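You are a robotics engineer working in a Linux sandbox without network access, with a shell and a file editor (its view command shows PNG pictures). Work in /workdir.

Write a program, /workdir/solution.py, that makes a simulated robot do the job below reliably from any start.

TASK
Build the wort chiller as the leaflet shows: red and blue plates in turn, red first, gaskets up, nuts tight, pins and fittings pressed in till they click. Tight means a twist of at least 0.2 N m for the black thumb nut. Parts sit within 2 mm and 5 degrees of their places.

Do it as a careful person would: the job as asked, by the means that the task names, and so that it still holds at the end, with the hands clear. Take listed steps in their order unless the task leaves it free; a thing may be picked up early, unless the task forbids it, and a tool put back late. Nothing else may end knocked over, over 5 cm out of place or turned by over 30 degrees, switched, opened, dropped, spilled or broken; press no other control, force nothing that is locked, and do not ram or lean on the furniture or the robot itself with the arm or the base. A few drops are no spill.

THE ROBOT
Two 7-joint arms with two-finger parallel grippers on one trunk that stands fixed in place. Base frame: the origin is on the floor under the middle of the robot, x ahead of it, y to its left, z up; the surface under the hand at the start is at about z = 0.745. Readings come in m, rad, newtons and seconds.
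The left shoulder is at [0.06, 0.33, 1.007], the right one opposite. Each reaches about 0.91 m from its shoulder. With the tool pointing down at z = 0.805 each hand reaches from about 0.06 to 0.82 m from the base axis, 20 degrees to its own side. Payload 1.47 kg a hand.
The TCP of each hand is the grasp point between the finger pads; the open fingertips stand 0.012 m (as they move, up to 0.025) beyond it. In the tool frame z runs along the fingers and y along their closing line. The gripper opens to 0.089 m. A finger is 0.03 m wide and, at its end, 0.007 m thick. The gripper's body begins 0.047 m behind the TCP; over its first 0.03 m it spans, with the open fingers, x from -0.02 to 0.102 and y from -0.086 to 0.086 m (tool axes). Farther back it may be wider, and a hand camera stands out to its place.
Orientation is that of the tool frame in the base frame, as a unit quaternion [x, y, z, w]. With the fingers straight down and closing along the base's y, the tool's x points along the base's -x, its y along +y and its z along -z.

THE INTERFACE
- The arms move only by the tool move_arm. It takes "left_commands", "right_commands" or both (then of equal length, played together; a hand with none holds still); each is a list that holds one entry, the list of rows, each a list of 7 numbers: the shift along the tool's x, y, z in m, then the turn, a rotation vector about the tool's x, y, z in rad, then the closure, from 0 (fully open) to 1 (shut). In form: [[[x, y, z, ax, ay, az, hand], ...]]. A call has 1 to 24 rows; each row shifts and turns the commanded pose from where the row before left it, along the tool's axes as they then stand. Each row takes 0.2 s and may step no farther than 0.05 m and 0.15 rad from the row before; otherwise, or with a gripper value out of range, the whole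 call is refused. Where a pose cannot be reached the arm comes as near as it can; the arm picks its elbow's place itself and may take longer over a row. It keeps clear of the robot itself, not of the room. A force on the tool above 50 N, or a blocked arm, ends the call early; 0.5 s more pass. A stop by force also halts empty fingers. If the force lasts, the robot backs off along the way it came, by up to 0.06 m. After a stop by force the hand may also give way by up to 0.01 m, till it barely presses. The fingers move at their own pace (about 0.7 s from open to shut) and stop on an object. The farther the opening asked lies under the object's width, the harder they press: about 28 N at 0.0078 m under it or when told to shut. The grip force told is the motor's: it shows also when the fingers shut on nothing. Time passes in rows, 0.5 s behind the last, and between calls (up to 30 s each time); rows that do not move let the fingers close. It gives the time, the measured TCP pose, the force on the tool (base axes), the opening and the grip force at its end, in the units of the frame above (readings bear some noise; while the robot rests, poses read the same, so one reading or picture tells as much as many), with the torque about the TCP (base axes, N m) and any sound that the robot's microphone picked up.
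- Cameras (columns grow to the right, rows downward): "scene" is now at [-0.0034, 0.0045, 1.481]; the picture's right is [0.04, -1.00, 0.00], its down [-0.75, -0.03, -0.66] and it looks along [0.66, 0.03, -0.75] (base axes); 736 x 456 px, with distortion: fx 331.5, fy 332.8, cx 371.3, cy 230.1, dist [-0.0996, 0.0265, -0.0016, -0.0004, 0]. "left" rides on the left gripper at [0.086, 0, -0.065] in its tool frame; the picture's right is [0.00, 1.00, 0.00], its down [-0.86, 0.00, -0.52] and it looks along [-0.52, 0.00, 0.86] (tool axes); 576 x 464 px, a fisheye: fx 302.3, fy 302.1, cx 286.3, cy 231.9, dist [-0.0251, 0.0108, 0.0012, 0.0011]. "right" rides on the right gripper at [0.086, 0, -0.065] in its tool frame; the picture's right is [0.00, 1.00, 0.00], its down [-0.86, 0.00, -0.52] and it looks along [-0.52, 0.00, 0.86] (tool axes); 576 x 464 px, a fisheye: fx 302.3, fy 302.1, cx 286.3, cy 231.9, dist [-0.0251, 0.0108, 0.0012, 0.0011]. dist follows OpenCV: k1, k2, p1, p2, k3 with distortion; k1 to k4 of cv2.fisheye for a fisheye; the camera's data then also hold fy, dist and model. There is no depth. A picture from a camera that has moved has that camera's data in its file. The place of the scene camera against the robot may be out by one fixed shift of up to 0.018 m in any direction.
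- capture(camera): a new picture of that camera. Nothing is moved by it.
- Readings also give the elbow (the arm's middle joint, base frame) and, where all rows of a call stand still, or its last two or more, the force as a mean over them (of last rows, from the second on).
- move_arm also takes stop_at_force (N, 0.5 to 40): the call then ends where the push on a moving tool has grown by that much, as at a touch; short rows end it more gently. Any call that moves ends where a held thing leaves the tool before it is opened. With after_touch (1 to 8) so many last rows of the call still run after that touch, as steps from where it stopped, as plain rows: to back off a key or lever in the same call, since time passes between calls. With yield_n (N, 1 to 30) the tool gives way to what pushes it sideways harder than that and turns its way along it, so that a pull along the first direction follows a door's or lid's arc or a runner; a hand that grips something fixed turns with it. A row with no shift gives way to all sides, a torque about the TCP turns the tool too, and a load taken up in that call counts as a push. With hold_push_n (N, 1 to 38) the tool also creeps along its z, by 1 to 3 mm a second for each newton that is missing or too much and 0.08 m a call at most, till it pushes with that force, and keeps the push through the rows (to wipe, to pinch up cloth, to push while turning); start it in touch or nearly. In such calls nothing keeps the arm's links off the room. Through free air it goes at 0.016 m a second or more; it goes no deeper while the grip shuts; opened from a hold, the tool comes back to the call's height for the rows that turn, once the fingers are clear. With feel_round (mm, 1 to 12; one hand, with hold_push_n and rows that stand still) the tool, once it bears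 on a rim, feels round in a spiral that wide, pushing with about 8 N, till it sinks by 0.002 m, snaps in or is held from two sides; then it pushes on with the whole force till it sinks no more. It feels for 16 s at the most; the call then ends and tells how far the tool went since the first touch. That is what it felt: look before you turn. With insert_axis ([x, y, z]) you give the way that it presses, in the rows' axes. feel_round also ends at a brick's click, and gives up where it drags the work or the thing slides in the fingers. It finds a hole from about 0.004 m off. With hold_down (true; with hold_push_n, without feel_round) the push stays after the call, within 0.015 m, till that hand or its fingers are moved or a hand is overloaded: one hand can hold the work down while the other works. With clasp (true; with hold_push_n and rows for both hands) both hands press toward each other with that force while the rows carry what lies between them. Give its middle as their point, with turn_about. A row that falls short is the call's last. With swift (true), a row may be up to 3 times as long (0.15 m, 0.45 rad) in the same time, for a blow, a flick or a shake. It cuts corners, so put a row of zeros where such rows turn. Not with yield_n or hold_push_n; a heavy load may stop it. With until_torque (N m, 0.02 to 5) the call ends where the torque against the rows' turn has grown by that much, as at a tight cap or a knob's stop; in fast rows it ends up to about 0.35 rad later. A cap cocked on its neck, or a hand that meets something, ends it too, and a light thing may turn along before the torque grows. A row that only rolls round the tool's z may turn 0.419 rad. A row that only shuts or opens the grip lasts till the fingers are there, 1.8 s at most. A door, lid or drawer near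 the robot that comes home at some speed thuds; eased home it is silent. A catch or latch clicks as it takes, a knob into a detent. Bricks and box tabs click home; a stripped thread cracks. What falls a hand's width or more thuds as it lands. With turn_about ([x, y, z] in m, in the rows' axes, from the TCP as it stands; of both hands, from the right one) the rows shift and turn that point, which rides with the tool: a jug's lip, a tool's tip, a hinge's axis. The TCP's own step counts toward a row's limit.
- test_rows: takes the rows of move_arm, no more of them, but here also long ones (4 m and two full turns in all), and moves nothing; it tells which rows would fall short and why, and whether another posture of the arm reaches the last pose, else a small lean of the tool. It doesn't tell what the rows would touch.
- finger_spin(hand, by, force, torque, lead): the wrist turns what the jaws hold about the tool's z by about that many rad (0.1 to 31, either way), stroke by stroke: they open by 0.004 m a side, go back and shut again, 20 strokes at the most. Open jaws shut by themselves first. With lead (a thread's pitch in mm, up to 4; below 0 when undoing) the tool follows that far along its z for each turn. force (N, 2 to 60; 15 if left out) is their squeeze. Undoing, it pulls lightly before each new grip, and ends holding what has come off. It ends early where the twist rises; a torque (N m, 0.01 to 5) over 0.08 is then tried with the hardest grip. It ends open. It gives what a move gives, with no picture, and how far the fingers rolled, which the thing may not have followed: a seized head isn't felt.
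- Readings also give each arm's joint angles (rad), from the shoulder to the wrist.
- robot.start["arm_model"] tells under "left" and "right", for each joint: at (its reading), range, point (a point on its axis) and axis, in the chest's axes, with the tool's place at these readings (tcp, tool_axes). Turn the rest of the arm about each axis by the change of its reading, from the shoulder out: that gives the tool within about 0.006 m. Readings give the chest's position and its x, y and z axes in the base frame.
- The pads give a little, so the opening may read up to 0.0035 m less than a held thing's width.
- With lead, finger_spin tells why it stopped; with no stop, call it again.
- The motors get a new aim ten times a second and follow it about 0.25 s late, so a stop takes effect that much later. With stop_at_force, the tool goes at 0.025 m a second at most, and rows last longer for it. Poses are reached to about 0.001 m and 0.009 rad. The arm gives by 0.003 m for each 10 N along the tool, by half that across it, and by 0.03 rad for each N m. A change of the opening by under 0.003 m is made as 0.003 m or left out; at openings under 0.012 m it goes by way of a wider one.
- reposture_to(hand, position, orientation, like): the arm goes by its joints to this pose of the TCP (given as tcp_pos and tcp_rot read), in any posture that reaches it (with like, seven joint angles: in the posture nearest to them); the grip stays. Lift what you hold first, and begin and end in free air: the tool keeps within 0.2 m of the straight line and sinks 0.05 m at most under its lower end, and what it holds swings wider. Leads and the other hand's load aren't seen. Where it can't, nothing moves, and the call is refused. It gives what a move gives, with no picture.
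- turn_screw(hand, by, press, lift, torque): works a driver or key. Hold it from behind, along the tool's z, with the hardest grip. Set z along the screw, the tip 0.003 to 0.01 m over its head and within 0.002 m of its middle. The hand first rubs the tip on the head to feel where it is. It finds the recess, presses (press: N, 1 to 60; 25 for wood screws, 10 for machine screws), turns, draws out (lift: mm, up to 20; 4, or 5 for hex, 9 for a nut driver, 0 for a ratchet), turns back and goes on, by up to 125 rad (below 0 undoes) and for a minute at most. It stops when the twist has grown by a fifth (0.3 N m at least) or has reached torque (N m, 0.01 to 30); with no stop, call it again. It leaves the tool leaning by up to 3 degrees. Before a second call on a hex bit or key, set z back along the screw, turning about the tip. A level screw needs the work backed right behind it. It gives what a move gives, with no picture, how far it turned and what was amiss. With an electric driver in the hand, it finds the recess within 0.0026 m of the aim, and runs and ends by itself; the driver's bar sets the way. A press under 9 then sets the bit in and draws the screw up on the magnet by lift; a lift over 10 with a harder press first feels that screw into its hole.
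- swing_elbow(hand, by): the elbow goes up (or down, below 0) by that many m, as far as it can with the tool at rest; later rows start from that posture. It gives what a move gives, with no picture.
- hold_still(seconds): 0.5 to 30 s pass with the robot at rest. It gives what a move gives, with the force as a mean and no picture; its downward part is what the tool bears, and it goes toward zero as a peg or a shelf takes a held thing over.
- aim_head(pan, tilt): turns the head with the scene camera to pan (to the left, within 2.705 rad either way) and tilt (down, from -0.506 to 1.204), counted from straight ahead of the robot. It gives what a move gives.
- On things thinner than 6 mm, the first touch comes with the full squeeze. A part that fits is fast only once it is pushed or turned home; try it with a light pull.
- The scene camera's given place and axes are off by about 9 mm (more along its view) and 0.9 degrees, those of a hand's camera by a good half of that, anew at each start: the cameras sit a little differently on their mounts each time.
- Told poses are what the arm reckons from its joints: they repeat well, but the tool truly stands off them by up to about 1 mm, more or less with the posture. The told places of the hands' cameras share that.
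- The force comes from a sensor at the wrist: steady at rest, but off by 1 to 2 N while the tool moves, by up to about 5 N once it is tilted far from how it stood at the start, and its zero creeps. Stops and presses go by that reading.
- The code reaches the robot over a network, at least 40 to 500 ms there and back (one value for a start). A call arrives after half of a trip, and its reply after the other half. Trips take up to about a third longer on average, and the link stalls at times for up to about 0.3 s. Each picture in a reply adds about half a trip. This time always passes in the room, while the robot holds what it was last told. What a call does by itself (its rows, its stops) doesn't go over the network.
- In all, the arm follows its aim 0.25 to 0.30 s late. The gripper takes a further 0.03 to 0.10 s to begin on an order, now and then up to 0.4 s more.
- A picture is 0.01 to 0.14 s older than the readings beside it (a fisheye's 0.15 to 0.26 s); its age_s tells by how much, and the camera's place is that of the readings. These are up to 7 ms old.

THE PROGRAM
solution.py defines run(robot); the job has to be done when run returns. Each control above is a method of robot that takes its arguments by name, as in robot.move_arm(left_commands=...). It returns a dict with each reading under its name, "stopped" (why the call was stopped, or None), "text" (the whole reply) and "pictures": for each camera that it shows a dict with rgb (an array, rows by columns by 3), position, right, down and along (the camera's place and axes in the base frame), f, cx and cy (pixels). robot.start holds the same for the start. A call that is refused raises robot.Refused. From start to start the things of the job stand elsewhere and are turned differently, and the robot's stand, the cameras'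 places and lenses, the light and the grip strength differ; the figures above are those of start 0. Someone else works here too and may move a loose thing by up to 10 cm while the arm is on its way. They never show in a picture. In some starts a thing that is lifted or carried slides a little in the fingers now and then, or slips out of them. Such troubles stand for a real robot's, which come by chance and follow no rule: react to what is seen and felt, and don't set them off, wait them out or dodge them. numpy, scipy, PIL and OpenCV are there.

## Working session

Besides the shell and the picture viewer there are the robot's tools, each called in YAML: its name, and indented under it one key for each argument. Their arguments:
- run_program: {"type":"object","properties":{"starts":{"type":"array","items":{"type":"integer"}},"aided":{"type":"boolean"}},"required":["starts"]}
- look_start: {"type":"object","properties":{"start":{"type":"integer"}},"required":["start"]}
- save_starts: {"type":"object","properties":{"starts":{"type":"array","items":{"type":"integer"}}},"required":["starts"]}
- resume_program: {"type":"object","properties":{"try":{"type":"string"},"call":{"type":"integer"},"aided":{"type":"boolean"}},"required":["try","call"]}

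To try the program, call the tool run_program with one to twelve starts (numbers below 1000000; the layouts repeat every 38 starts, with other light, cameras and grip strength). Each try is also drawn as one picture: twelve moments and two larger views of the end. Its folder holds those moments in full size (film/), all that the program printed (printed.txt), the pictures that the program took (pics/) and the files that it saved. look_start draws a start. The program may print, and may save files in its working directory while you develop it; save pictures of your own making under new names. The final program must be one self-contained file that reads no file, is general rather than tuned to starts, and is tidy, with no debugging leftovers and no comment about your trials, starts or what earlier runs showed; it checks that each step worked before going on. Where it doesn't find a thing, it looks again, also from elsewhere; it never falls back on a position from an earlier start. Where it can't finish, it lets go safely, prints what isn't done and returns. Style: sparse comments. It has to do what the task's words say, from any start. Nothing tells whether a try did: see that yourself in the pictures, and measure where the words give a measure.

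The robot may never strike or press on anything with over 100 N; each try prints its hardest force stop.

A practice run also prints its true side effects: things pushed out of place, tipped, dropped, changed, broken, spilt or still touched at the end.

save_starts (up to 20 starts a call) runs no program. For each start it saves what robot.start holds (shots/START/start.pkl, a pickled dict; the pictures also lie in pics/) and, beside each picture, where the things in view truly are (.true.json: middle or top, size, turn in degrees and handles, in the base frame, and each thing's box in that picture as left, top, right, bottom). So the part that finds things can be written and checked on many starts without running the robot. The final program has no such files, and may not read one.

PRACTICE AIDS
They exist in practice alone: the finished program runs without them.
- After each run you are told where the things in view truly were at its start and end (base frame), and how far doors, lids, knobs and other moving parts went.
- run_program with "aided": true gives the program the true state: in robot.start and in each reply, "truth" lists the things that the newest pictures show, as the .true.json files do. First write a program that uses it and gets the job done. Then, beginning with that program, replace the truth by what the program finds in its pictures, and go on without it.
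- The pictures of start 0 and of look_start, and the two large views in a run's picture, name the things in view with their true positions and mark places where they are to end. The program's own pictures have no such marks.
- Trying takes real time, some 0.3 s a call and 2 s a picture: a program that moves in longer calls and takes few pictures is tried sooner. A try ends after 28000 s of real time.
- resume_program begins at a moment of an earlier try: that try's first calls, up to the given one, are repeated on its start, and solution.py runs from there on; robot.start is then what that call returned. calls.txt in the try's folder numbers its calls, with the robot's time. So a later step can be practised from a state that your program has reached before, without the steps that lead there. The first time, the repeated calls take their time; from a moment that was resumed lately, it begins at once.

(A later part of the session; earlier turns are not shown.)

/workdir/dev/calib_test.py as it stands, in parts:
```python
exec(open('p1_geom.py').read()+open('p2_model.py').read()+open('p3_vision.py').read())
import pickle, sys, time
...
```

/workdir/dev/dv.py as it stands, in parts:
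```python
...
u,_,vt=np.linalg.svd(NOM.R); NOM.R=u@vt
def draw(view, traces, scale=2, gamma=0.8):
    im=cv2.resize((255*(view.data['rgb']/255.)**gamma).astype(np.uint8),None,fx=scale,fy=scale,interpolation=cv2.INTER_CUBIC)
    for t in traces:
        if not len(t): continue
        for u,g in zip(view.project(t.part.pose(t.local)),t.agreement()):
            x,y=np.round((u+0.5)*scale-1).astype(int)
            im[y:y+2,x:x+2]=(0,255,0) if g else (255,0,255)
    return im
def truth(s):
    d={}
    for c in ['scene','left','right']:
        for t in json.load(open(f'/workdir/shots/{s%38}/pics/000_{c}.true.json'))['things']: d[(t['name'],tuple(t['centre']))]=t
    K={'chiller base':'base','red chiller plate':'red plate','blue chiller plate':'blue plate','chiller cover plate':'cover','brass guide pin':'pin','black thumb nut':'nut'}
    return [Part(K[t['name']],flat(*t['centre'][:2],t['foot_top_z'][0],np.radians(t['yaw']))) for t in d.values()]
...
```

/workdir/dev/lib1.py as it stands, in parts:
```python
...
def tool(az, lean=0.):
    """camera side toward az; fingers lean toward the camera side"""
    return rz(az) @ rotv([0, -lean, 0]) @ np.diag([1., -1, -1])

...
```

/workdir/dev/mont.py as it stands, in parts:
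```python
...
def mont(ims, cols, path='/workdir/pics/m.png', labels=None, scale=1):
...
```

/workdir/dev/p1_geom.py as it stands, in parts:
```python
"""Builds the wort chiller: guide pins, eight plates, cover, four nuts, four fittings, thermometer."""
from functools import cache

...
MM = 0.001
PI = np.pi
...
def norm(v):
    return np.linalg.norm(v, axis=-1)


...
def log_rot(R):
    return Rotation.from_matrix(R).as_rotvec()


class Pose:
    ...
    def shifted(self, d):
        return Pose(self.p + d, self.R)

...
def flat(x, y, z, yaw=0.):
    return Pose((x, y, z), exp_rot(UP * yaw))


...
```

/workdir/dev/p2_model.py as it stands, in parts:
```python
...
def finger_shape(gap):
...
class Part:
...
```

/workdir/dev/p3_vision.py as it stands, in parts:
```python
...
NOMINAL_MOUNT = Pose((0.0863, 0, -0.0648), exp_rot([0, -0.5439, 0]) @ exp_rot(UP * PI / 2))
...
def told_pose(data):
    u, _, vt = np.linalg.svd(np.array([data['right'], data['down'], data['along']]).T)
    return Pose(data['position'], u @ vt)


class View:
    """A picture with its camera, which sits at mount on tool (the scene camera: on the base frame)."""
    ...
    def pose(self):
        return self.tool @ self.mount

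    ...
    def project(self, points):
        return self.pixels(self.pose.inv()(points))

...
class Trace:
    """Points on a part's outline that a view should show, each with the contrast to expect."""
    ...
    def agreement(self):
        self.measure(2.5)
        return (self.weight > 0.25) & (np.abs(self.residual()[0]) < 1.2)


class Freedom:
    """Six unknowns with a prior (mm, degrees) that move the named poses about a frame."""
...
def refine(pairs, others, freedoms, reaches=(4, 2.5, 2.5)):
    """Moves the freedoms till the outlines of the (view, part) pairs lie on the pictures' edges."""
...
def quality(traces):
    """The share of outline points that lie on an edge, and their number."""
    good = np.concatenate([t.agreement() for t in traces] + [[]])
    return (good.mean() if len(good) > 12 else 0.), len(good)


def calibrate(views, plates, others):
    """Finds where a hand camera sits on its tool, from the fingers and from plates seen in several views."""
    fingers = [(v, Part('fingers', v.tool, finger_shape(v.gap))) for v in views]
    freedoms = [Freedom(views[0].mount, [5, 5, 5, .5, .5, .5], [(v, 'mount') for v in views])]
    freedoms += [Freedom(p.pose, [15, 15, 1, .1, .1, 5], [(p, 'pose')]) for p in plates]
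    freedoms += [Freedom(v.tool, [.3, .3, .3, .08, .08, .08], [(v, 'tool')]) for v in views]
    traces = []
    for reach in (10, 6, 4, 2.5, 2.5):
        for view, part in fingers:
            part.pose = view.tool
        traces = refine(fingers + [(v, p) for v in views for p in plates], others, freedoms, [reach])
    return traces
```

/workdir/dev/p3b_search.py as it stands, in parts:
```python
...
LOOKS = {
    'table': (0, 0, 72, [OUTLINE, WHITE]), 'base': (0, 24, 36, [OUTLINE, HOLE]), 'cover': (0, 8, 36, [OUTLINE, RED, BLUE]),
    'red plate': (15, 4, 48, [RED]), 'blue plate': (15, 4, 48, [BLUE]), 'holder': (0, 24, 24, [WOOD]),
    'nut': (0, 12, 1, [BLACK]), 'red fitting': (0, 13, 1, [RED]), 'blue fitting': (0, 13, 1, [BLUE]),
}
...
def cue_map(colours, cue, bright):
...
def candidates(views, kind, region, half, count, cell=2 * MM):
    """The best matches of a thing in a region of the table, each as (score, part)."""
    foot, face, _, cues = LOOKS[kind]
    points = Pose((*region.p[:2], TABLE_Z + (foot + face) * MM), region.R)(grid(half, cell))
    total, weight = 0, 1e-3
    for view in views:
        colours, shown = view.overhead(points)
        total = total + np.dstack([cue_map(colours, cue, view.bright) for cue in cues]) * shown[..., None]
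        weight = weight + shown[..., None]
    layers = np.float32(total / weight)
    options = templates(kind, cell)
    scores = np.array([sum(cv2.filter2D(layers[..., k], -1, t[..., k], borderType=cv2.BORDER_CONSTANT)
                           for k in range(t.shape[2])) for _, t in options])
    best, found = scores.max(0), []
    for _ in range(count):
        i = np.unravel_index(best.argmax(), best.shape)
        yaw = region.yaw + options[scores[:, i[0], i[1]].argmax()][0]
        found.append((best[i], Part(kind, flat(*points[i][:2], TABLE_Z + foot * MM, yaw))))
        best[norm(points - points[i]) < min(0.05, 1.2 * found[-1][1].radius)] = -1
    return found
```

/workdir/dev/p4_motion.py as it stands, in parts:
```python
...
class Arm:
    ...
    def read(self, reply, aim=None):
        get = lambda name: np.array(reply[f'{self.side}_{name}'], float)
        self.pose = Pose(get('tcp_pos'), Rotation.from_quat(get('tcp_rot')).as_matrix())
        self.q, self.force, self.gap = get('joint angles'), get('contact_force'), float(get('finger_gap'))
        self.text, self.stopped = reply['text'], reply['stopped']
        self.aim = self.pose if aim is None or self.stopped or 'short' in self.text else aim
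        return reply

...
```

```bash
cd /workdir/runs; for d in 014*; do echo $d; grep -v '^truly' $d/printed.txt | cut -c1-250; done | head -70
```

```text
014_start41
table [ 0.8105 -0.0004  0.745 ] 0.015179809025602774
parked [0.3898 0.3353 1.0068] [-0.031 -0.506  0.014  2.4    0.007  1.246 -0.007]
parked [ 0.3901 -0.3255  1.0069] [ 0.007 -0.501  0.007  2.395  0.     1.25   0.002]
{'left': 5, 'right': 5} 0
014_start49
table [ 0.5787 -0.5684  0.745 ] -0.7880373993790104
parked [0.2924 0.0968 1.007 ] [ 0.763 -0.508  0.019  2.402  0.012  1.246 -0.012]
parked [ 0.2928 -0.5635  1.0073] [-0.757 -0.508 -0.024  2.4   -0.012  1.246  0.014]
{'left': 0, 'right': 10} 0
014_start53
table [0.8066 0.0039 0.745 ] -0.0006037464777896444
parked [0.3899 0.3295 1.0073] [-0.002 -0.504  0.003  2.396  0.     1.248  0.   ]
parked [ 0.3893 -0.3301  1.0072] [-0.024 -0.508  0.017  2.4    0.012  1.246 -0.009]
{'left': 5, 'right': 5} 0
014_start55
table [0.7962 0.0095 0.745 ] -0.0025655819929039435
parked [0.3892 0.3293 1.0069] [-0.009 -0.508  0.01   2.4    0.003  1.246 -0.003]
parked [ 0.3894 -0.3312  1.0071] [-0.012 -0.506  0.009  2.398  0.003  1.25  -0.003]
{'left': 5, 'right': 5} 0
014_start56
table [0.7994 0.004  0.745 ] 0.014417892390101926
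parked [0.39   0.3348 1.0075] [-0.021 -0.506  0.003  2.398  0.005  1.248 -0.005]
parked [ 0.3898 -0.3257  1.0073] [ 0.012 -0.504 -0.002  2.396  0.003  1.248 -0.007]
{'left': 5, 'right': 5} 0
014_start58
table [0.8087 0.0127 0.745 ] 0.004101412706309499
parked [0.3897 0.3316 1.0066] [-0.003 -0.504  0.002  2.398 -0.003  1.248 -0.002]
parked [ 0.3901 -0.3289  1.0069] [-0.005 -0.504  0.007  2.398  0.003  1.246 -0.002]
{'left': 5, 'right': 5} 0
014_start69
table [0.802  0.0128 0.745 ] 0.0024831618970085575
parked [0.39   0.3311 1.007 ] [-0.007 -0.506  0.003  2.4    0.002  1.244  0.   ]
parked [ 0.3898 -0.3294  1.0073] [ 0.002 -0.508  0.002  2.4   -0.002  1.246  0.002]
{'left': 5, 'right': 5} 0
014_start71
table [0.806  0.0065 0.745 ] 0.00619037106883808
parked [0.3896 0.3322 1.007 ] [-0.019 -0.506  0.007  2.4    0.007  1.246 -0.012]
parked [ 0.3898 -0.3283  1.0069] [-0.003 -0.506  0.009  2.4    0.003  1.246 -0.002]
{'left': 5, 'right': 5} 0
```

```bash
cd /workdir/dev; cat >> dv.py <<'E'
def shots(run):
    out=[]
    with open(glob.glob(f'/workdir/runs/*{run}*/shots.pkl')[-1] if '/' not in run else run,'rb') as f:
        while True:
            try: d=pickle.load(f)
            except EOFError: break
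            d['rgb']=cv2.imdecode(d['png'],1); out.append(d)
    return out
def view_of(d,mount=None): 
    v=View(d,Pose(d['tcp'],told_pose(d).R@NOMINAL_MOUNT.R.T),mount or Pose(*d['mount']),d['gap']); v.side=d['side']; return v
E
python - <<'E'
from dv import *
S=shots('014_start69')[2:]
mont([d['rgb'] for d in S],5,scale=0.65)
E
```

```text
(no output)
```

View /workdir/pics/m.png

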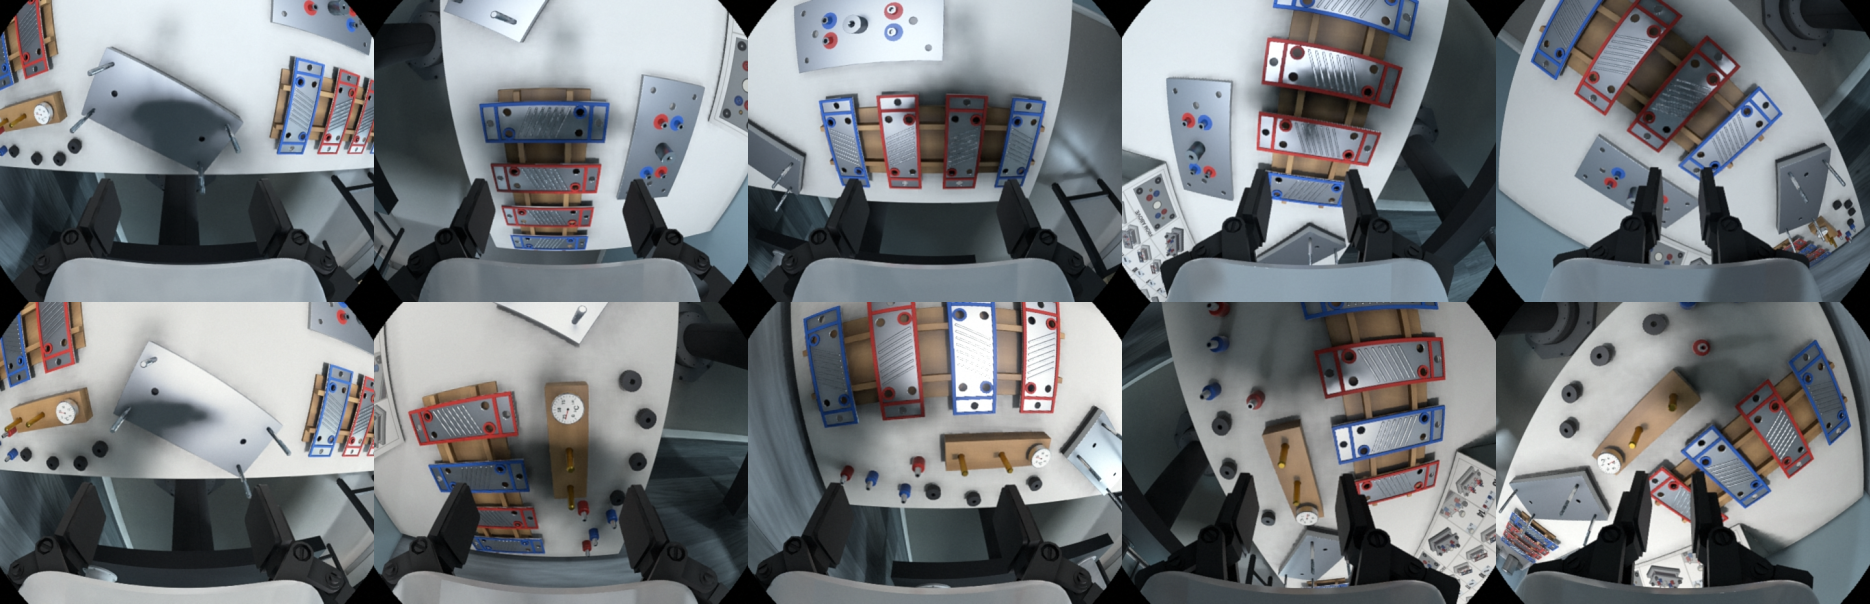

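```bash
cd /workdir/dev; cat > t10.py <<'E'
from dv import *
def finger_fit(views):
    fingers=[(v,Part('fingers',v.tool,finger_shape(v.gap))) for v in views]
    tr=refine(fingers,[],[Freedom(views[0].mount,[5,5,5,.3,.3,.3],[(v,'mount') for v in views])],(24,12,6,3))
    return quality(tr)
for s in (41,49,53,55,56,58,69,71):
    S=shots(f'014_start{s}'); T=truth(s)
    tab=flat(0.8,0.01,0.745) if s!=49 else flat(.573,-.562,0.745,-PI/4)
    for side in ('left','right'):
        V=[view_of(d) for d in S[2:] if d['side']==side]
        if not V: continue
        t0=time.time()
        q=finger_fit(V); m1=V[0].mount.p*1000
        plates=[]; sc=[]
        for kind in ('red plate','blue plate'):
            for a,p in candidates(V,kind,tab@flat(-0.09,0,0),(0.21,0.53),5):
                d=min(norm(p.pose.p-t.pose.p) for t in T if t.kind==kind); sc.append('%.2f/%.0f'%(a,d*1000))
                if a>0.3: plates.append(p)
        tr=calibrate(V,plates,plates)
        m=V[0].mount
        err=np.array([min([p.pose.p-t.pose.p for t in T],key=norm) for p in plates])*1000
        print(s,side,'fing %.2f'%q[0],m1.round(1),'->',(m.p*1000).round(1),np.degrees(log_rot(NOMINAL_MOUNT.R.T@m.R)).round(2),'qf %.2f qp %.2f'%(quality([t for t in tr if t.part.kind=='fingers'])[0],quality([t for t in tr if t.part.kind!='fingers'])[0]),'err mean',err.mean(0).round(1),'max',abs(err).max(0).round(1),'%.1fs'%(time.time()-t0))
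        print('     ',' '.join(sc))
E
python t10.py
```

```text
41 left fing 0.87 [ 90.7   3.1 -70.9] -> [ 91.2   2.4 -70.4] [-0.5   0.59  0.21] qf 0.86 qp 0.96 err mean [-0.3  0.  -0.2] max [0.8 0.5 0.3] 2.6s
      0.60/1 0.58/0 0.42/3 0.24/50 0.23/50 0.55/0 0.54/1 0.38/2 0.23/51 0.23/50
41 right fing 0.85 [ 81.9  -4.  -53.9] -> [ 81.8  -4.4 -54. ] [ 0.15  0.32 -0.03] qf 0.86 qp 0.98 err mean [-0.5 -0.1  0.3] max [0.8 0.2 0.4] 2.4s
      0.64/0 0.61/1 0.25/52 0.25/50 0.24/50 0.68/1 0.57/1 0.28/49 0.27/53 0.21/50
49 right fing 0.80 [ 88.5   1.  -67.3] -> [ 88.1   0.4 -67.8] [ 0.4   0.61 -0.02] qf 0.80 qp 0.97 err mean [0.2 0.7 0.2] max [1.2 1.4 0.5] 5.3s
      0.63/2 0.58/1 0.55/1 0.53/2 0.26/50 0.63/2 0.61/2 0.52/3 0.52/2 0.25/49
53 left fing 0.78 [ 83.1   2.1 -60. ] -> [ 83.6   1.6 -59.4] [-0.57  0.15 -0.29] qf 0.80 qp 0.93 err mean [-0.6 -0.5 -0.6] max [1.1 1.5 1.1] 2.5s
      0.51/2 0.48/1 0.36/3 0.22/48 0.20/51 0.47/2 0.41/2 0.41/2 0.20/52 0.20/49
53 right fing 0.85 [ 91.3  -0.4 -60.4] -> [ 91.5  -0.7 -59.9] [-0.37  0.2   0.32] qf 0.85 qp 0.98 err mean [-0.6 -0.4 -0.1] max [1.  1.  0.2] 2.3s
      0.58/1 0.57/1 0.23/1 0.22/49 0.22/51 0.54/2 0.51/0 0.22/56 0.20/49 0.18/57
55 left fing 0.84 [ 88.4  -1.1 -66.7] -> [ 88.3  -1.  -66.7] [-0.01  0.02  0.3 ] qf 0.84 qp 0.95 err mean [0.5 0.4 0.7] max [1.  0.8 1.1] 2.5s
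      0.63/0 0.61/1 0.43/2 0.25/50 0.25/50 0.65/0 0.63/1 0.45/0 0.27/50 0.26/50
55 right fing 0.84 [ 77.9  -0.3 -55.4] -> [ 78.2  -0.6 -54.9] [-0.57 -0.02 -0.19] qf 0.84 qp 0.98 err mean [0.3 0.2 0.6] max [0.6 0.7 0.7] 2.3s
      0.65/1 0.62/1 0.24/49 0.24/51 0.23/51 0.63/0 0.53/1 0.25/50 0.25/50 0.20/50
56 left fing 0.81 [ 90.5   2.  -64.1] -> [ 90.3   1.7 -64.3] [0.13 0.35 0.23] qf 0.81 qp 0.94 err mean [-0.3 -0.7  0.3] max [0.8 1.  0.5] 2.3s
      0.65/1 0.63/1 0.35/1 0.25/52 0.25/50 0.63/0 0.62/2 0.39/1 0.25/50 0.25/52
56 right fing 0.66 [ 85.6   7.8 -64.7] -> [ 85.3   7.  -64. ] [-0.23  0.73  0.86] qf 0.84 qp 0.96 err mean [ 0.1  0.5 -0.4] max [0.6 0.7 0.6] 2.2s
      0.49/2 0.48/1 0.18/1 0.18/49 0.17/53 0.48/3 0.47/1 0.17/48 0.16/53 0.16/54
58 left fing 0.80 [ 85.2  -3.2 -58.1] -> [ 85.1  -3.2 -58.2] [0.11 0.33 0.37] qf 0.79 qp 0.96 err mean [-0.1 -0.1  0.4] max [0.4 0.6 0.5] 2.4s
      0.60/1 0.60/1 0.31/1 0.25/49 0.25/51 0.63/1 0.59/1 0.28/1 0.26/50 0.25/51
58 right fing 0.83 [ 88.3  -1.2 -60.8] -> [ 88.3  -1.9 -60.8] [-0.03  0.3  -0.97] qf 0.83 qp 0.98 err mean [-0.2  0.1  0.3] max [0.5 0.8 0.6] 2.3s
      0.58/1 0.56/0 0.24/3 0.22/49 0.22/51 0.59/1 0.50/1 0.25/51 0.23/51 0.22/54
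69 left fing 0.38 [ 85.7   6.3 -69.9] -> [ 81.8   5.9 -66.9] [ 0.    0.65 -0.38] qf 0.80 qp 0.98 err mean [-0.2  1.6  0.3] max [0.8 2.  0.4] 2.3s
      0.53/3 0.41/2 0.25/4 0.22/52 0.22/48 0.55/5 0.49/2 0.40/1 0.25/47 0.23/53
69 right fing 0.92 [ 88.7   0.3 -77.5] -> [ 89.3  -0.4 -76.8] [-0.67  0.52 -0.27] qf 0.93 qp 0.98 err mean [0.2 0.8 0.4] max [0.6 1.  0.6] 2.1s
      0.58/1 0.56/1 0.25/3 0.22/50 0.21/52 0.59/1 0.56/0 0.22/53 0.22/49 0.21/50
71 left fing 0.26 [ 89.4   3.8 -65.1] -> [ 89.4   6.3 -61.2] [-0.41 -0.94 -1.18] qf 0.46 qp 0.69 err mean [ 3.6  3.1 -1.9] max [3.6 3.1 1.9] 1.2s
      0.29/9 0.26/9 0.23/17 0.17/56 0.14/38 0.36/13 0.27/8 0.21/12 0.14/46 0.14/62
71 right fing 0.83 [ 88.    1.5 -58.3] -> [ 88.1   1.3 -58.1] [-0.14  0.03  0.3 ] qf 0.82 qp 0.98 err mean [-0.3 -0.3  0.3] max [0.7 0.5 0.3] 2.3s
      0.67/0 0.66/1 0.25/50 0.25/52 0.25/50 0.68/1 0.65/1 0.27/49 0.26/53 0.25/51
```

```bash
cd /workdir/dev; python - <<'E'
s=open('p3_vision.py').read()
i=s.index('def calibrate(')
s=s[:i]+'''def fit(views, parts, others, sigma, reaches=(7, 4, 2.5)):
    """Moves the parts as one body onto the pictures; gives the share of their outline that agrees."""
    freedom = Freedom(parts[0].pose, sigma, [(p, 'pose') for p in parts])
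    return quality(refine([(v, p) for v in views for p in parts], others, [freedom], reaches))


def mount_by_fingers(views):
    """A first guess of where a hand camera sits on its tool."""
    fingers = [(v, Part('fingers', v.tool, finger_shape(v.gap))) for v in views]
    best = (-1, NOMINAL_MOUNT)
    for shift in sorted(product((0, 7, -7), repeat=3), key=np.linalg.norm):
        first = NOMINAL_MOUNT.shifted(np.array(shift) * MM)
        for view in views:
            view.mount = first
        freedom = Freedom(first, [5, 5, 5, .2, .2, .2], [(v, 'mount') for v in views])
        best = max(best, (quality(refine(fingers, [], [freedom], (20, 10, 5, 3))), views[0].mount), key=lambda b: b[0])
        if best[0] > 0.7:
            break
    for view in views:
        view.mount = best[1]


def mount_by_plates(views, plates):
    """Where the camera sits, from the fingers and from plates seen from several sides."""
    fingers = [(v, Part('fingers', v.tool, finger_shape(v.gap))) for v in views]
    freedoms = [Freedom(views[0].mount, [5, 5, 5, .5, .5, .5], [(v, 'mount') for v in views])]
    freedoms += [Freedom(p.pose, [15, 15, 1, .1, .1, 5], [(p, 'pose')]) for p in plates]
    freedoms += [Freedom(v.tool, [.3, .3, .3, .08, .08, .08], [(v, 'tool')]) for v in views]
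    for reach in (8, 5, 3, 2.5):
        for view, part in fingers:
            part.pose = view.tool
        traces = refine(fingers + list(product(views, plates)), plates, freedoms, [reach])
    return quality([t for t in traces if t.part in plates])
'''
s=s.replace('''    """The share of outline points that lie on an edge, and their number."""
    good = np.concatenate([t.agreement() for t in traces] + [[]])
    return (good.mean() if len(good) > 12 else 0.), len(good)''','''    """The share of outline points that lie on an edge."""
    good = np.concatenate([t.agreement() for t in traces] + [[]])
    return good.mean() if len(good) > 12 else 0.''')
open('p3_vision.py','w').write(s)
s=open('p3b_search.py').read()
s=s.replace("""        total = total + np.dstack([cue_map(colours, cue, view.bright) for cue in cues]) * shown[..., None]
        weight = weight + shown[..., None]""","""        trust = (shown * np.minimum(0.3 / norm(points - view.pose.p), 2) ** 3)[..., None]
        total = total + trust * np.dstack([cue_map(colours, cue, view.bright) for cue in cues])
        weight = weight + trust""")
open('p3b_search.py','w').write(s)
E
sed -i 's/^from functools import cache$/from functools import cache\nfrom itertools import product/' p1_geom.py
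cat > t10.py <<'E'
from dv import *
import os
CAL={}
for s in (41,49,53,55,56,58,69,71):
    S=shots(f'014_start{s}'); T=truth(s)
    tab=flat(0.8,0.01,0.745) if s!=49 else flat(.573,-.562,0.745,-PI/4)
    ALL=[]
    for side in ('left','right'):
        V=[view_of(d) for d in S[2:] if d['side']==side]
        if not V: continue
        t0=time.time()
        mount_by_fingers(V); m1=V[0].mount.p*1000
        plates=[p for kind in ('red plate','blue plate') for a,p in candidates(V,kind,tab@flat(-0.09,0,0),(0.21,0.53),4) if a>0.35]
        q=mount_by_plates(V,plates); m=V[0].mount
        err=np.array([min([p.pose.p-t.pose.p for t in T],key=norm) for p in plates])*1000
        print(s,side,m1.round(1),'->',(m.p*1000).round(1),np.degrees(log_rot(NOMINAL_MOUNT.R.T@m.R)).round(2),'q %.2f'%q,len(plates),'err mean',err.mean(0).round(1),'max',abs(err).max(0).round(1),'%.1fs'%(time.time()-t0))
        ALL+=V; CAL[s,side]=(m.p,m.R)
    for kind,n in (('red plate',4),('blue plate',4),('cover',1),('base',1),('holder',1),('nut',4),('red fitting',2),('blue fitting',2)):
        t0=time.time(); out=[]
        for a,p in candidates(ALL,kind,tab@flat(-0.1,0,0),(0.2,0.53),n+2):
            near=sorted(ALL,key=lambda v:norm(v.pose.p-p.pose.p))[:3]
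            q=fit(near,[p],[],(4,4,.5,.1,.1,3 if LOOKS[kind][2]>1 else 0))
            d=min([norm((p.pose.p-t.pose.p)[:2]) for t in T if t.kind==kind]+[.999]); out.append('%.2f q%.2f '%(a,q)+('%.1f'%(d*1000) if d<.9 else '(%.2f,%.2f)'%tuple(p.pose.p[:2])))
        if s in (41,49,69,71) or n==1: print('    ',kind,' | '.join(out),'%.1fs'%(time.time()-t0))
pickle.dump(CAL,open('cal14.pkl','wb'))
E
python t10.py
```

```text
41 left [ 90.6   3.3 -71. ] -> [ 91.2   2.5 -70.4] [-0.5   0.58  0.21] q 0.96 6 err mean [-0.3  0.  -0.2] max [0.8 0.6 0.4] 2.3s
41 right [ 81.9  -3.8 -53.9] -> [ 81.9  -4.3 -54. ] [ 0.14  0.31 -0.03] q 0.98 4 err mean [-0.5 -0.1  0.3] max [0.8 0.2 0.4] 2.2s
     red plate 0.69 q0.99 0.7 | 0.65 q0.99 0.6 | 0.63 q0.99 0.8 | 0.63 q0.98 0.6 | 0.27 q0.38 53.9 | 0.26 q0.47 49.2 1.1s
     blue plate 0.69 q0.98 0.3 | 0.65 q0.97 0.7 | 0.65 q0.98 0.7 | 0.64 q0.99 0.3 | 0.27 q0.37 48.5 | 0.26 q0.34 54.5 1.1s
     cover 0.62 q0.94 0.1 | 0.17 q0.28 724.9 | 0.15 q0.15 88.1 1.7s
     base 0.57 q0.92 0.7 | 0.35 q0.27 468.5 | 0.28 q0.22 352.8 1.3s
     holder 0.44 q0.47 (0.63,0.26) | 0.31 q0.37 (0.62,0.22) | 0.28 q0.13 (0.76,0.41) 0.5s
     nut 0.69 q0.98 0.1 | 0.54 q0.97 0.5 | 0.51 q0.22 317.4 | 0.47 q0.14 218.8 | 0.46 q0.21 272.8 | 0.45 q0.99 0.2 0.4s
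     red fitting 0.56 q0.53 (0.63,0.35) | 0.55 q0.52 (0.60,0.39) | 0.43 q0.25 (0.79,-0.30) | 0.40 q0.27 (0.77,-0.21) 0.4s
     blue fitting 0.55 q0.61 (0.66,0.43) | 0.55 q0.56 (0.54,0.41) | 0.47 q0.20 (0.79,-0.21) | 0.43 q0.24 (0.85,0.47) 0.4s
49 right [ 88.6   1.2 -67.2] -> [ 88.2   0.4 -67.8] [ 0.39  0.6  -0.02] q 0.97 8 err mean [0.2 0.7 0.2] max [1.1 1.3 0.5] 4.5s
     red plate 0.67 q0.99 1.1 | 0.65 q0.99 1.1 | 0.64 q0.99 0.5 | 0.62 q0.99 0.8 | 0.27 q0.49 49.0 | 0.25 q0.40 50.2 1.1s
     blue plate 0.71 q0.99 1.1 | 0.68 q0.99 1.5 | 0.66 q0.99 1.1 | 0.64 q0.99 1.0 | 0.28 q0.37 48.7 | 0.27 q0.36 50.4 1.1s
     cover 0.52 q0.94 0.9 | 0.14 q0.12 88.8 | 0.14 q0.28 250.0 1.4s
     base 0.45 q0.88 1.1 | 0.35 q0.25 476.5 | 0.30 q0.32 409.8 1.1s
     holder 0.50 q0.56 (0.61,-0.28) | 0.33 q0.49 (0.57,-0.31) | 0.29 q0.26 (0.80,-0.23) 0.5s
     nut 0.65 q1.00 1.0 | 0.64 q1.00 1.0 | 0.63 q0.96 1.0 | 0.60 q0.24 689.4 | 0.52 q0.94 0.8 | 0.51 q0.35 201.4 0.5s
     red fitting 0.62 q0.28 (0.72,-0.05) | 0.59 q0.62 (0.72,-0.17) | 0.47 q0.26 (0.34,-0.79) | 0.42 q0.27 (0.39,-0.71) 0.4s
     blue fitting 0.53 q0.63 (0.75,-0.09) | 0.50 q0.48 (0.69,-0.10) | 0.46 q0.22 (0.41,-0.73) | 0.37 q0.31 (0.09,-0.71) 0.3s
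53 left [ 83.    2.1 -60.1] -> [ 83.6   1.7 -59.4] [-0.56  0.14 -0.3 ] q 0.93 6 err mean [-0.6 -0.5 -0.6] max [1.1 1.5 1.1] 2.3s
53 right [ 91.2  -0.4 -60.5] -> [ 91.6  -0.5 -60. ] [-0.38  0.18  0.32] q 0.98 4 err mean [-0.6 -0.4 -0.1] max [1.  1.  0.2] 2.0s
     cover 0.57 q0.98 1.4 | 0.16 q0.16 676.2 | 0.13 q0.31 249.2 1.5s
     base 0.60 q0.64 1.1 | 0.29 q0.30 384.6 | 0.27 q0.28 403.9 1.2s
     holder 0.47 q0.52 (0.64,0.24) | 0.34 q0.54 (0.64,0.20) | 0.32 q0.11 (0.75,0.41) 0.5s
55 left [ 88.4  -1.1 -66.7] -> [ 88.4  -1.  -66.7] [-0.01  0.02  0.29] q 0.95 6 err mean [0.5 0.4 0.6] max [0.9 0.8 1. ] 2.2s
55 right [ 77.8  -0.4 -55.5] -> [ 78.3  -0.6 -54.9] [-0.58 -0.03 -0.19] q 0.98 4 err mean [0.3 0.2 0.6] max [0.7 0.7 0.7] 2.2s
     cover 0.62 q0.97 0.7 | 0.16 q0.28 731.5 | 0.16 q0.16 88.3 1.4s
     base 0.60 q0.92 0.4 | 0.31 q0.20 480.9 | 0.29 q0.21 456.0 1.1s
     holder 0.44 q0.64 (0.64,0.27) | 0.33 q0.63 (0.64,0.22) | 0.31 q0.30 (0.75,0.39) 0.6s
56 left [ 90.5   2.1 -64.1] -> [ 90.3   1.8 -64.3] [0.13 0.35 0.23] q 0.94 6 err mean [-0.3 -0.7  0.3] max [0.8 1.  0.5] 2.3s
56 right [ 85.1   7.8 -64.3] -> [ 85.3   7.1 -64. ] [-0.23  0.72  0.86] q 0.96 4 err mean [ 0.1  0.5 -0.4] max [0.6 0.7 0.6] 2.6s
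     cover 0.53 q0.94 0.9 | 0.19 q0.30 750.9 | 0.15 q0.13 735.9 1.4s
     base 0.47 q0.77 1.2 | 0.31 q0.24 480.0 | 0.31 q0.22 482.1 1.2s
     holder 0.48 q0.69 (0.64,0.24) | 0.35 q0.59 (0.63,0.19) | 0.33 q0.13 (0.74,0.40) 0.5s
58 left [ 85.2  -3.  -58.1] -> [ 85.1  -3.1 -58.2] [0.11 0.32 0.35] q 0.94 6 err mean [-0.  -0.   0.4] max [0.5 0.6 0.5] 2.3s
58 right [ 88.3  -1.  -60.8] -> [ 88.3  -1.8 -60.8] [-0.03  0.29 -0.97] q 0.98 4 err mean [-0.2  0.1  0.3] max [0.5 0.8 0.6] 2.2s
     cover 0.57 q0.92 0.7 | 0.15 q0.18 86.4 | 0.15 q0.21 722.4 1.4s
     base 0.69 q0.92 0.9 | 0.29 q0.33 411.4 | 0.28 q0.15 129.5 1.2s
     holder 0.46 q0.60 (0.64,0.24) | 0.32 q0.54 (0.64,0.19) | 0.29 q0.13 (0.73,0.41) 0.5s
69 left [ 81.8   6.9 -66.7] -> [ 81.8   5.9 -66.9] [ 0.01  0.65 -0.39] q 0.98 5 err mean [-0.2  1.6  0.3] max [0.9 2.  0.4] 2.7s
69 right [ 88.6   0.6 -77.7] -> [ 89.4  -0.3 -76.8] [-0.68  0.51 -0.26] q 0.98 4 err mean [0.2 0.8 0.4] max [0.6 1.  0.6] 2.1s
     red plate 0.68 q0.99 1.0 | 0.64 q0.99 0.9 | 0.63 q0.99 1.3 | 0.63 q0.98 1.8 | 0.26 q0.36 49.8 | 0.26 q0.36 51.4 1.2s
     blue plate 0.69 q0.98 1.8 | 0.69 q0.98 1.0 | 0.66 q0.97 0.8 | 0.63 q0.99 1.6 | 0.27 q0.39 52.4 | 0.27 q0.36 50.3 1.1s
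     cover 0.66 q0.96 0.6 | 0.16 q0.26 732.4 | 0.16 q0.26 292.2 1.4s
     base 0.63 q0.83 1.0 | 0.29 q0.37 333.8 | 0.29 q0.18 127.4 1.1s
     holder 0.41 q0.56 (0.63,0.26) | 0.29 q0.50 (0.63,0.21) | 0.27 q0.15 (0.76,0.42) 0.5s
     nut 0.57 q0.00 175.4 | 0.54 q0.92 1.1 | 0.52 q0.06 629.8 | 0.51 q0.24 199.7 | 0.49 q0.17 124.6 | 0.49 q0.91 0.7 0.5s
     red fitting 0.65 q0.84 (0.59,0.47) | 0.58 q0.58 (0.61,0.35) | 0.49 q0.26 (0.81,-0.27) | 0.44 q0.32 (0.79,-0.19) 0.4s
     blue fitting 0.54 q0.50 (0.56,0.38) | 0.51 q0.53 (0.58,0.43) | 0.51 q0.27 (0.81,-0.19) | 0.43 q0.18 (0.58,-0.47) 0.4s
71 left [ 88.8   5.9 -60.3] -> [ 89.4   6.6 -59.5] [-0.59 -0.42  0.03] q 0.97 5 err mean [-0.1  0.   0.1] max [0.7 0.6 0.2] 2.4s
71 right [ 88.    1.4 -58.3] -> [ 88.2   1.4 -58.1] [-0.16  0.02  0.3 ] q 0.98 4 err mean [-0.3 -0.4  0.3] max [0.7 0.5 0.4] 2.1s
     red plate 0.71 q0.99 0.3 | 0.68 q0.99 0.7 | 0.64 q0.99 0.3 | 0.61 q0.98 0.2 | 0.27 q0.39 52.0 | 0.26 q0.47 47.5 1.2s
     blue plate 0.70 q0.99 0.5 | 0.67 q0.99 0.7 | 0.63 q0.98 0.4 | 0.61 q0.99 0.9 | 0.27 q0.32 47.3 | 0.27 q0.33 53.2 1.1s
     cover 0.57 q0.96 0.6 | 0.16 q0.10 762.3 | 0.15 q0.24 728.8 1.5s
     base 0.53 q0.86 0.7 | 0.30 q0.18 471.5 | 0.27 q0.30 405.1 1.2s
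     holder 0.46 q0.52 (0.64,0.24) | 0.34 q0.54 (0.64,0.19) | 0.29 q0.10 (0.75,0.41) 0.5s
     nut 0.62 q0.33 613.7 | 0.60 q0.99 0.6 | 0.50 q0.11 560.9 | 0.49 q0.24 129.8 | 0.48 q0.24 309.3 | 0.46 q0.34 238.9 0.5s
     red fitting 0.60 q0.59 (0.62,0.36) | 0.56 q0.46 (0.54,0.47) | 0.47 q0.27 (0.81,-0.29) | 0.41 q0.24 (0.77,-0.21) 0.4s
     blue fitting 0.52 q0.57 (0.56,0.41) | 0.50 q0.54 (0.63,0.48) | 0.47 q0.19 (0.80,-0.21) | 0.43 q0.11 (0.84,0.47) 0.4s
```

```bash
cd /workdir/dev; cat >> dv.py <<'E'
def survey14(s):
    CAL=pickle.load(open('/workdir/dev/cal14.pkl','rb'))
    return [view_of(d,Pose(*CAL[s,d['side']])) for d in shots(f'014_start{s}')[2:]], (flat(0.8,0.01,0.745) if s!=49 else flat(.573,-.562,0.745,-PI/4))
def crop(v,parts,others,half=50,scale=3,at=None):
    ts=[Trace(v,p,others,2.5) for p in parts]; im=draw(v,ts,scale); u=(v.project(at if at is not None else parts[0].pose((0,0,.015)))*scale).astype(int); h=half*scale
    im=np.pad(im,((h,h),(h,h),(0,0))); u=np.clip(u,0,np.array(im.shape[1::-1])-2*h); return im[u[1]:u[1]+2*h,u[0]:u[0]+2*h]
E
cat > t11.py <<'E'
from dv import *
ims=[]
for s in (49,71,41):
    V,tab=survey14(s)
    for kind in ('red fitting','blue fitting','holder'):
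        a,p=candidates(V,kind,tab@flat(-0.1,0,0),(0.2,0.53),1)[0]
        near=sorted(V,key=lambda v:norm(v.pose.p-p.pose.p))[:3]
        q=fit(near,[p],[],(4,4,.5,.1,.1,3 if LOOKS[kind][2]>1 else 0))
        for v in near[:2]:
            ims.append(crop(v,[p],[],*((30,5) if kind!='holder' else (150,1))) if kind!='holder' else cv2.resize(crop(v,[p],[],130,2),(300,300),interpolation=cv2.INTER_AREA))
mont(ims,6)
E
python t11.py
```

```text
(no output)
```

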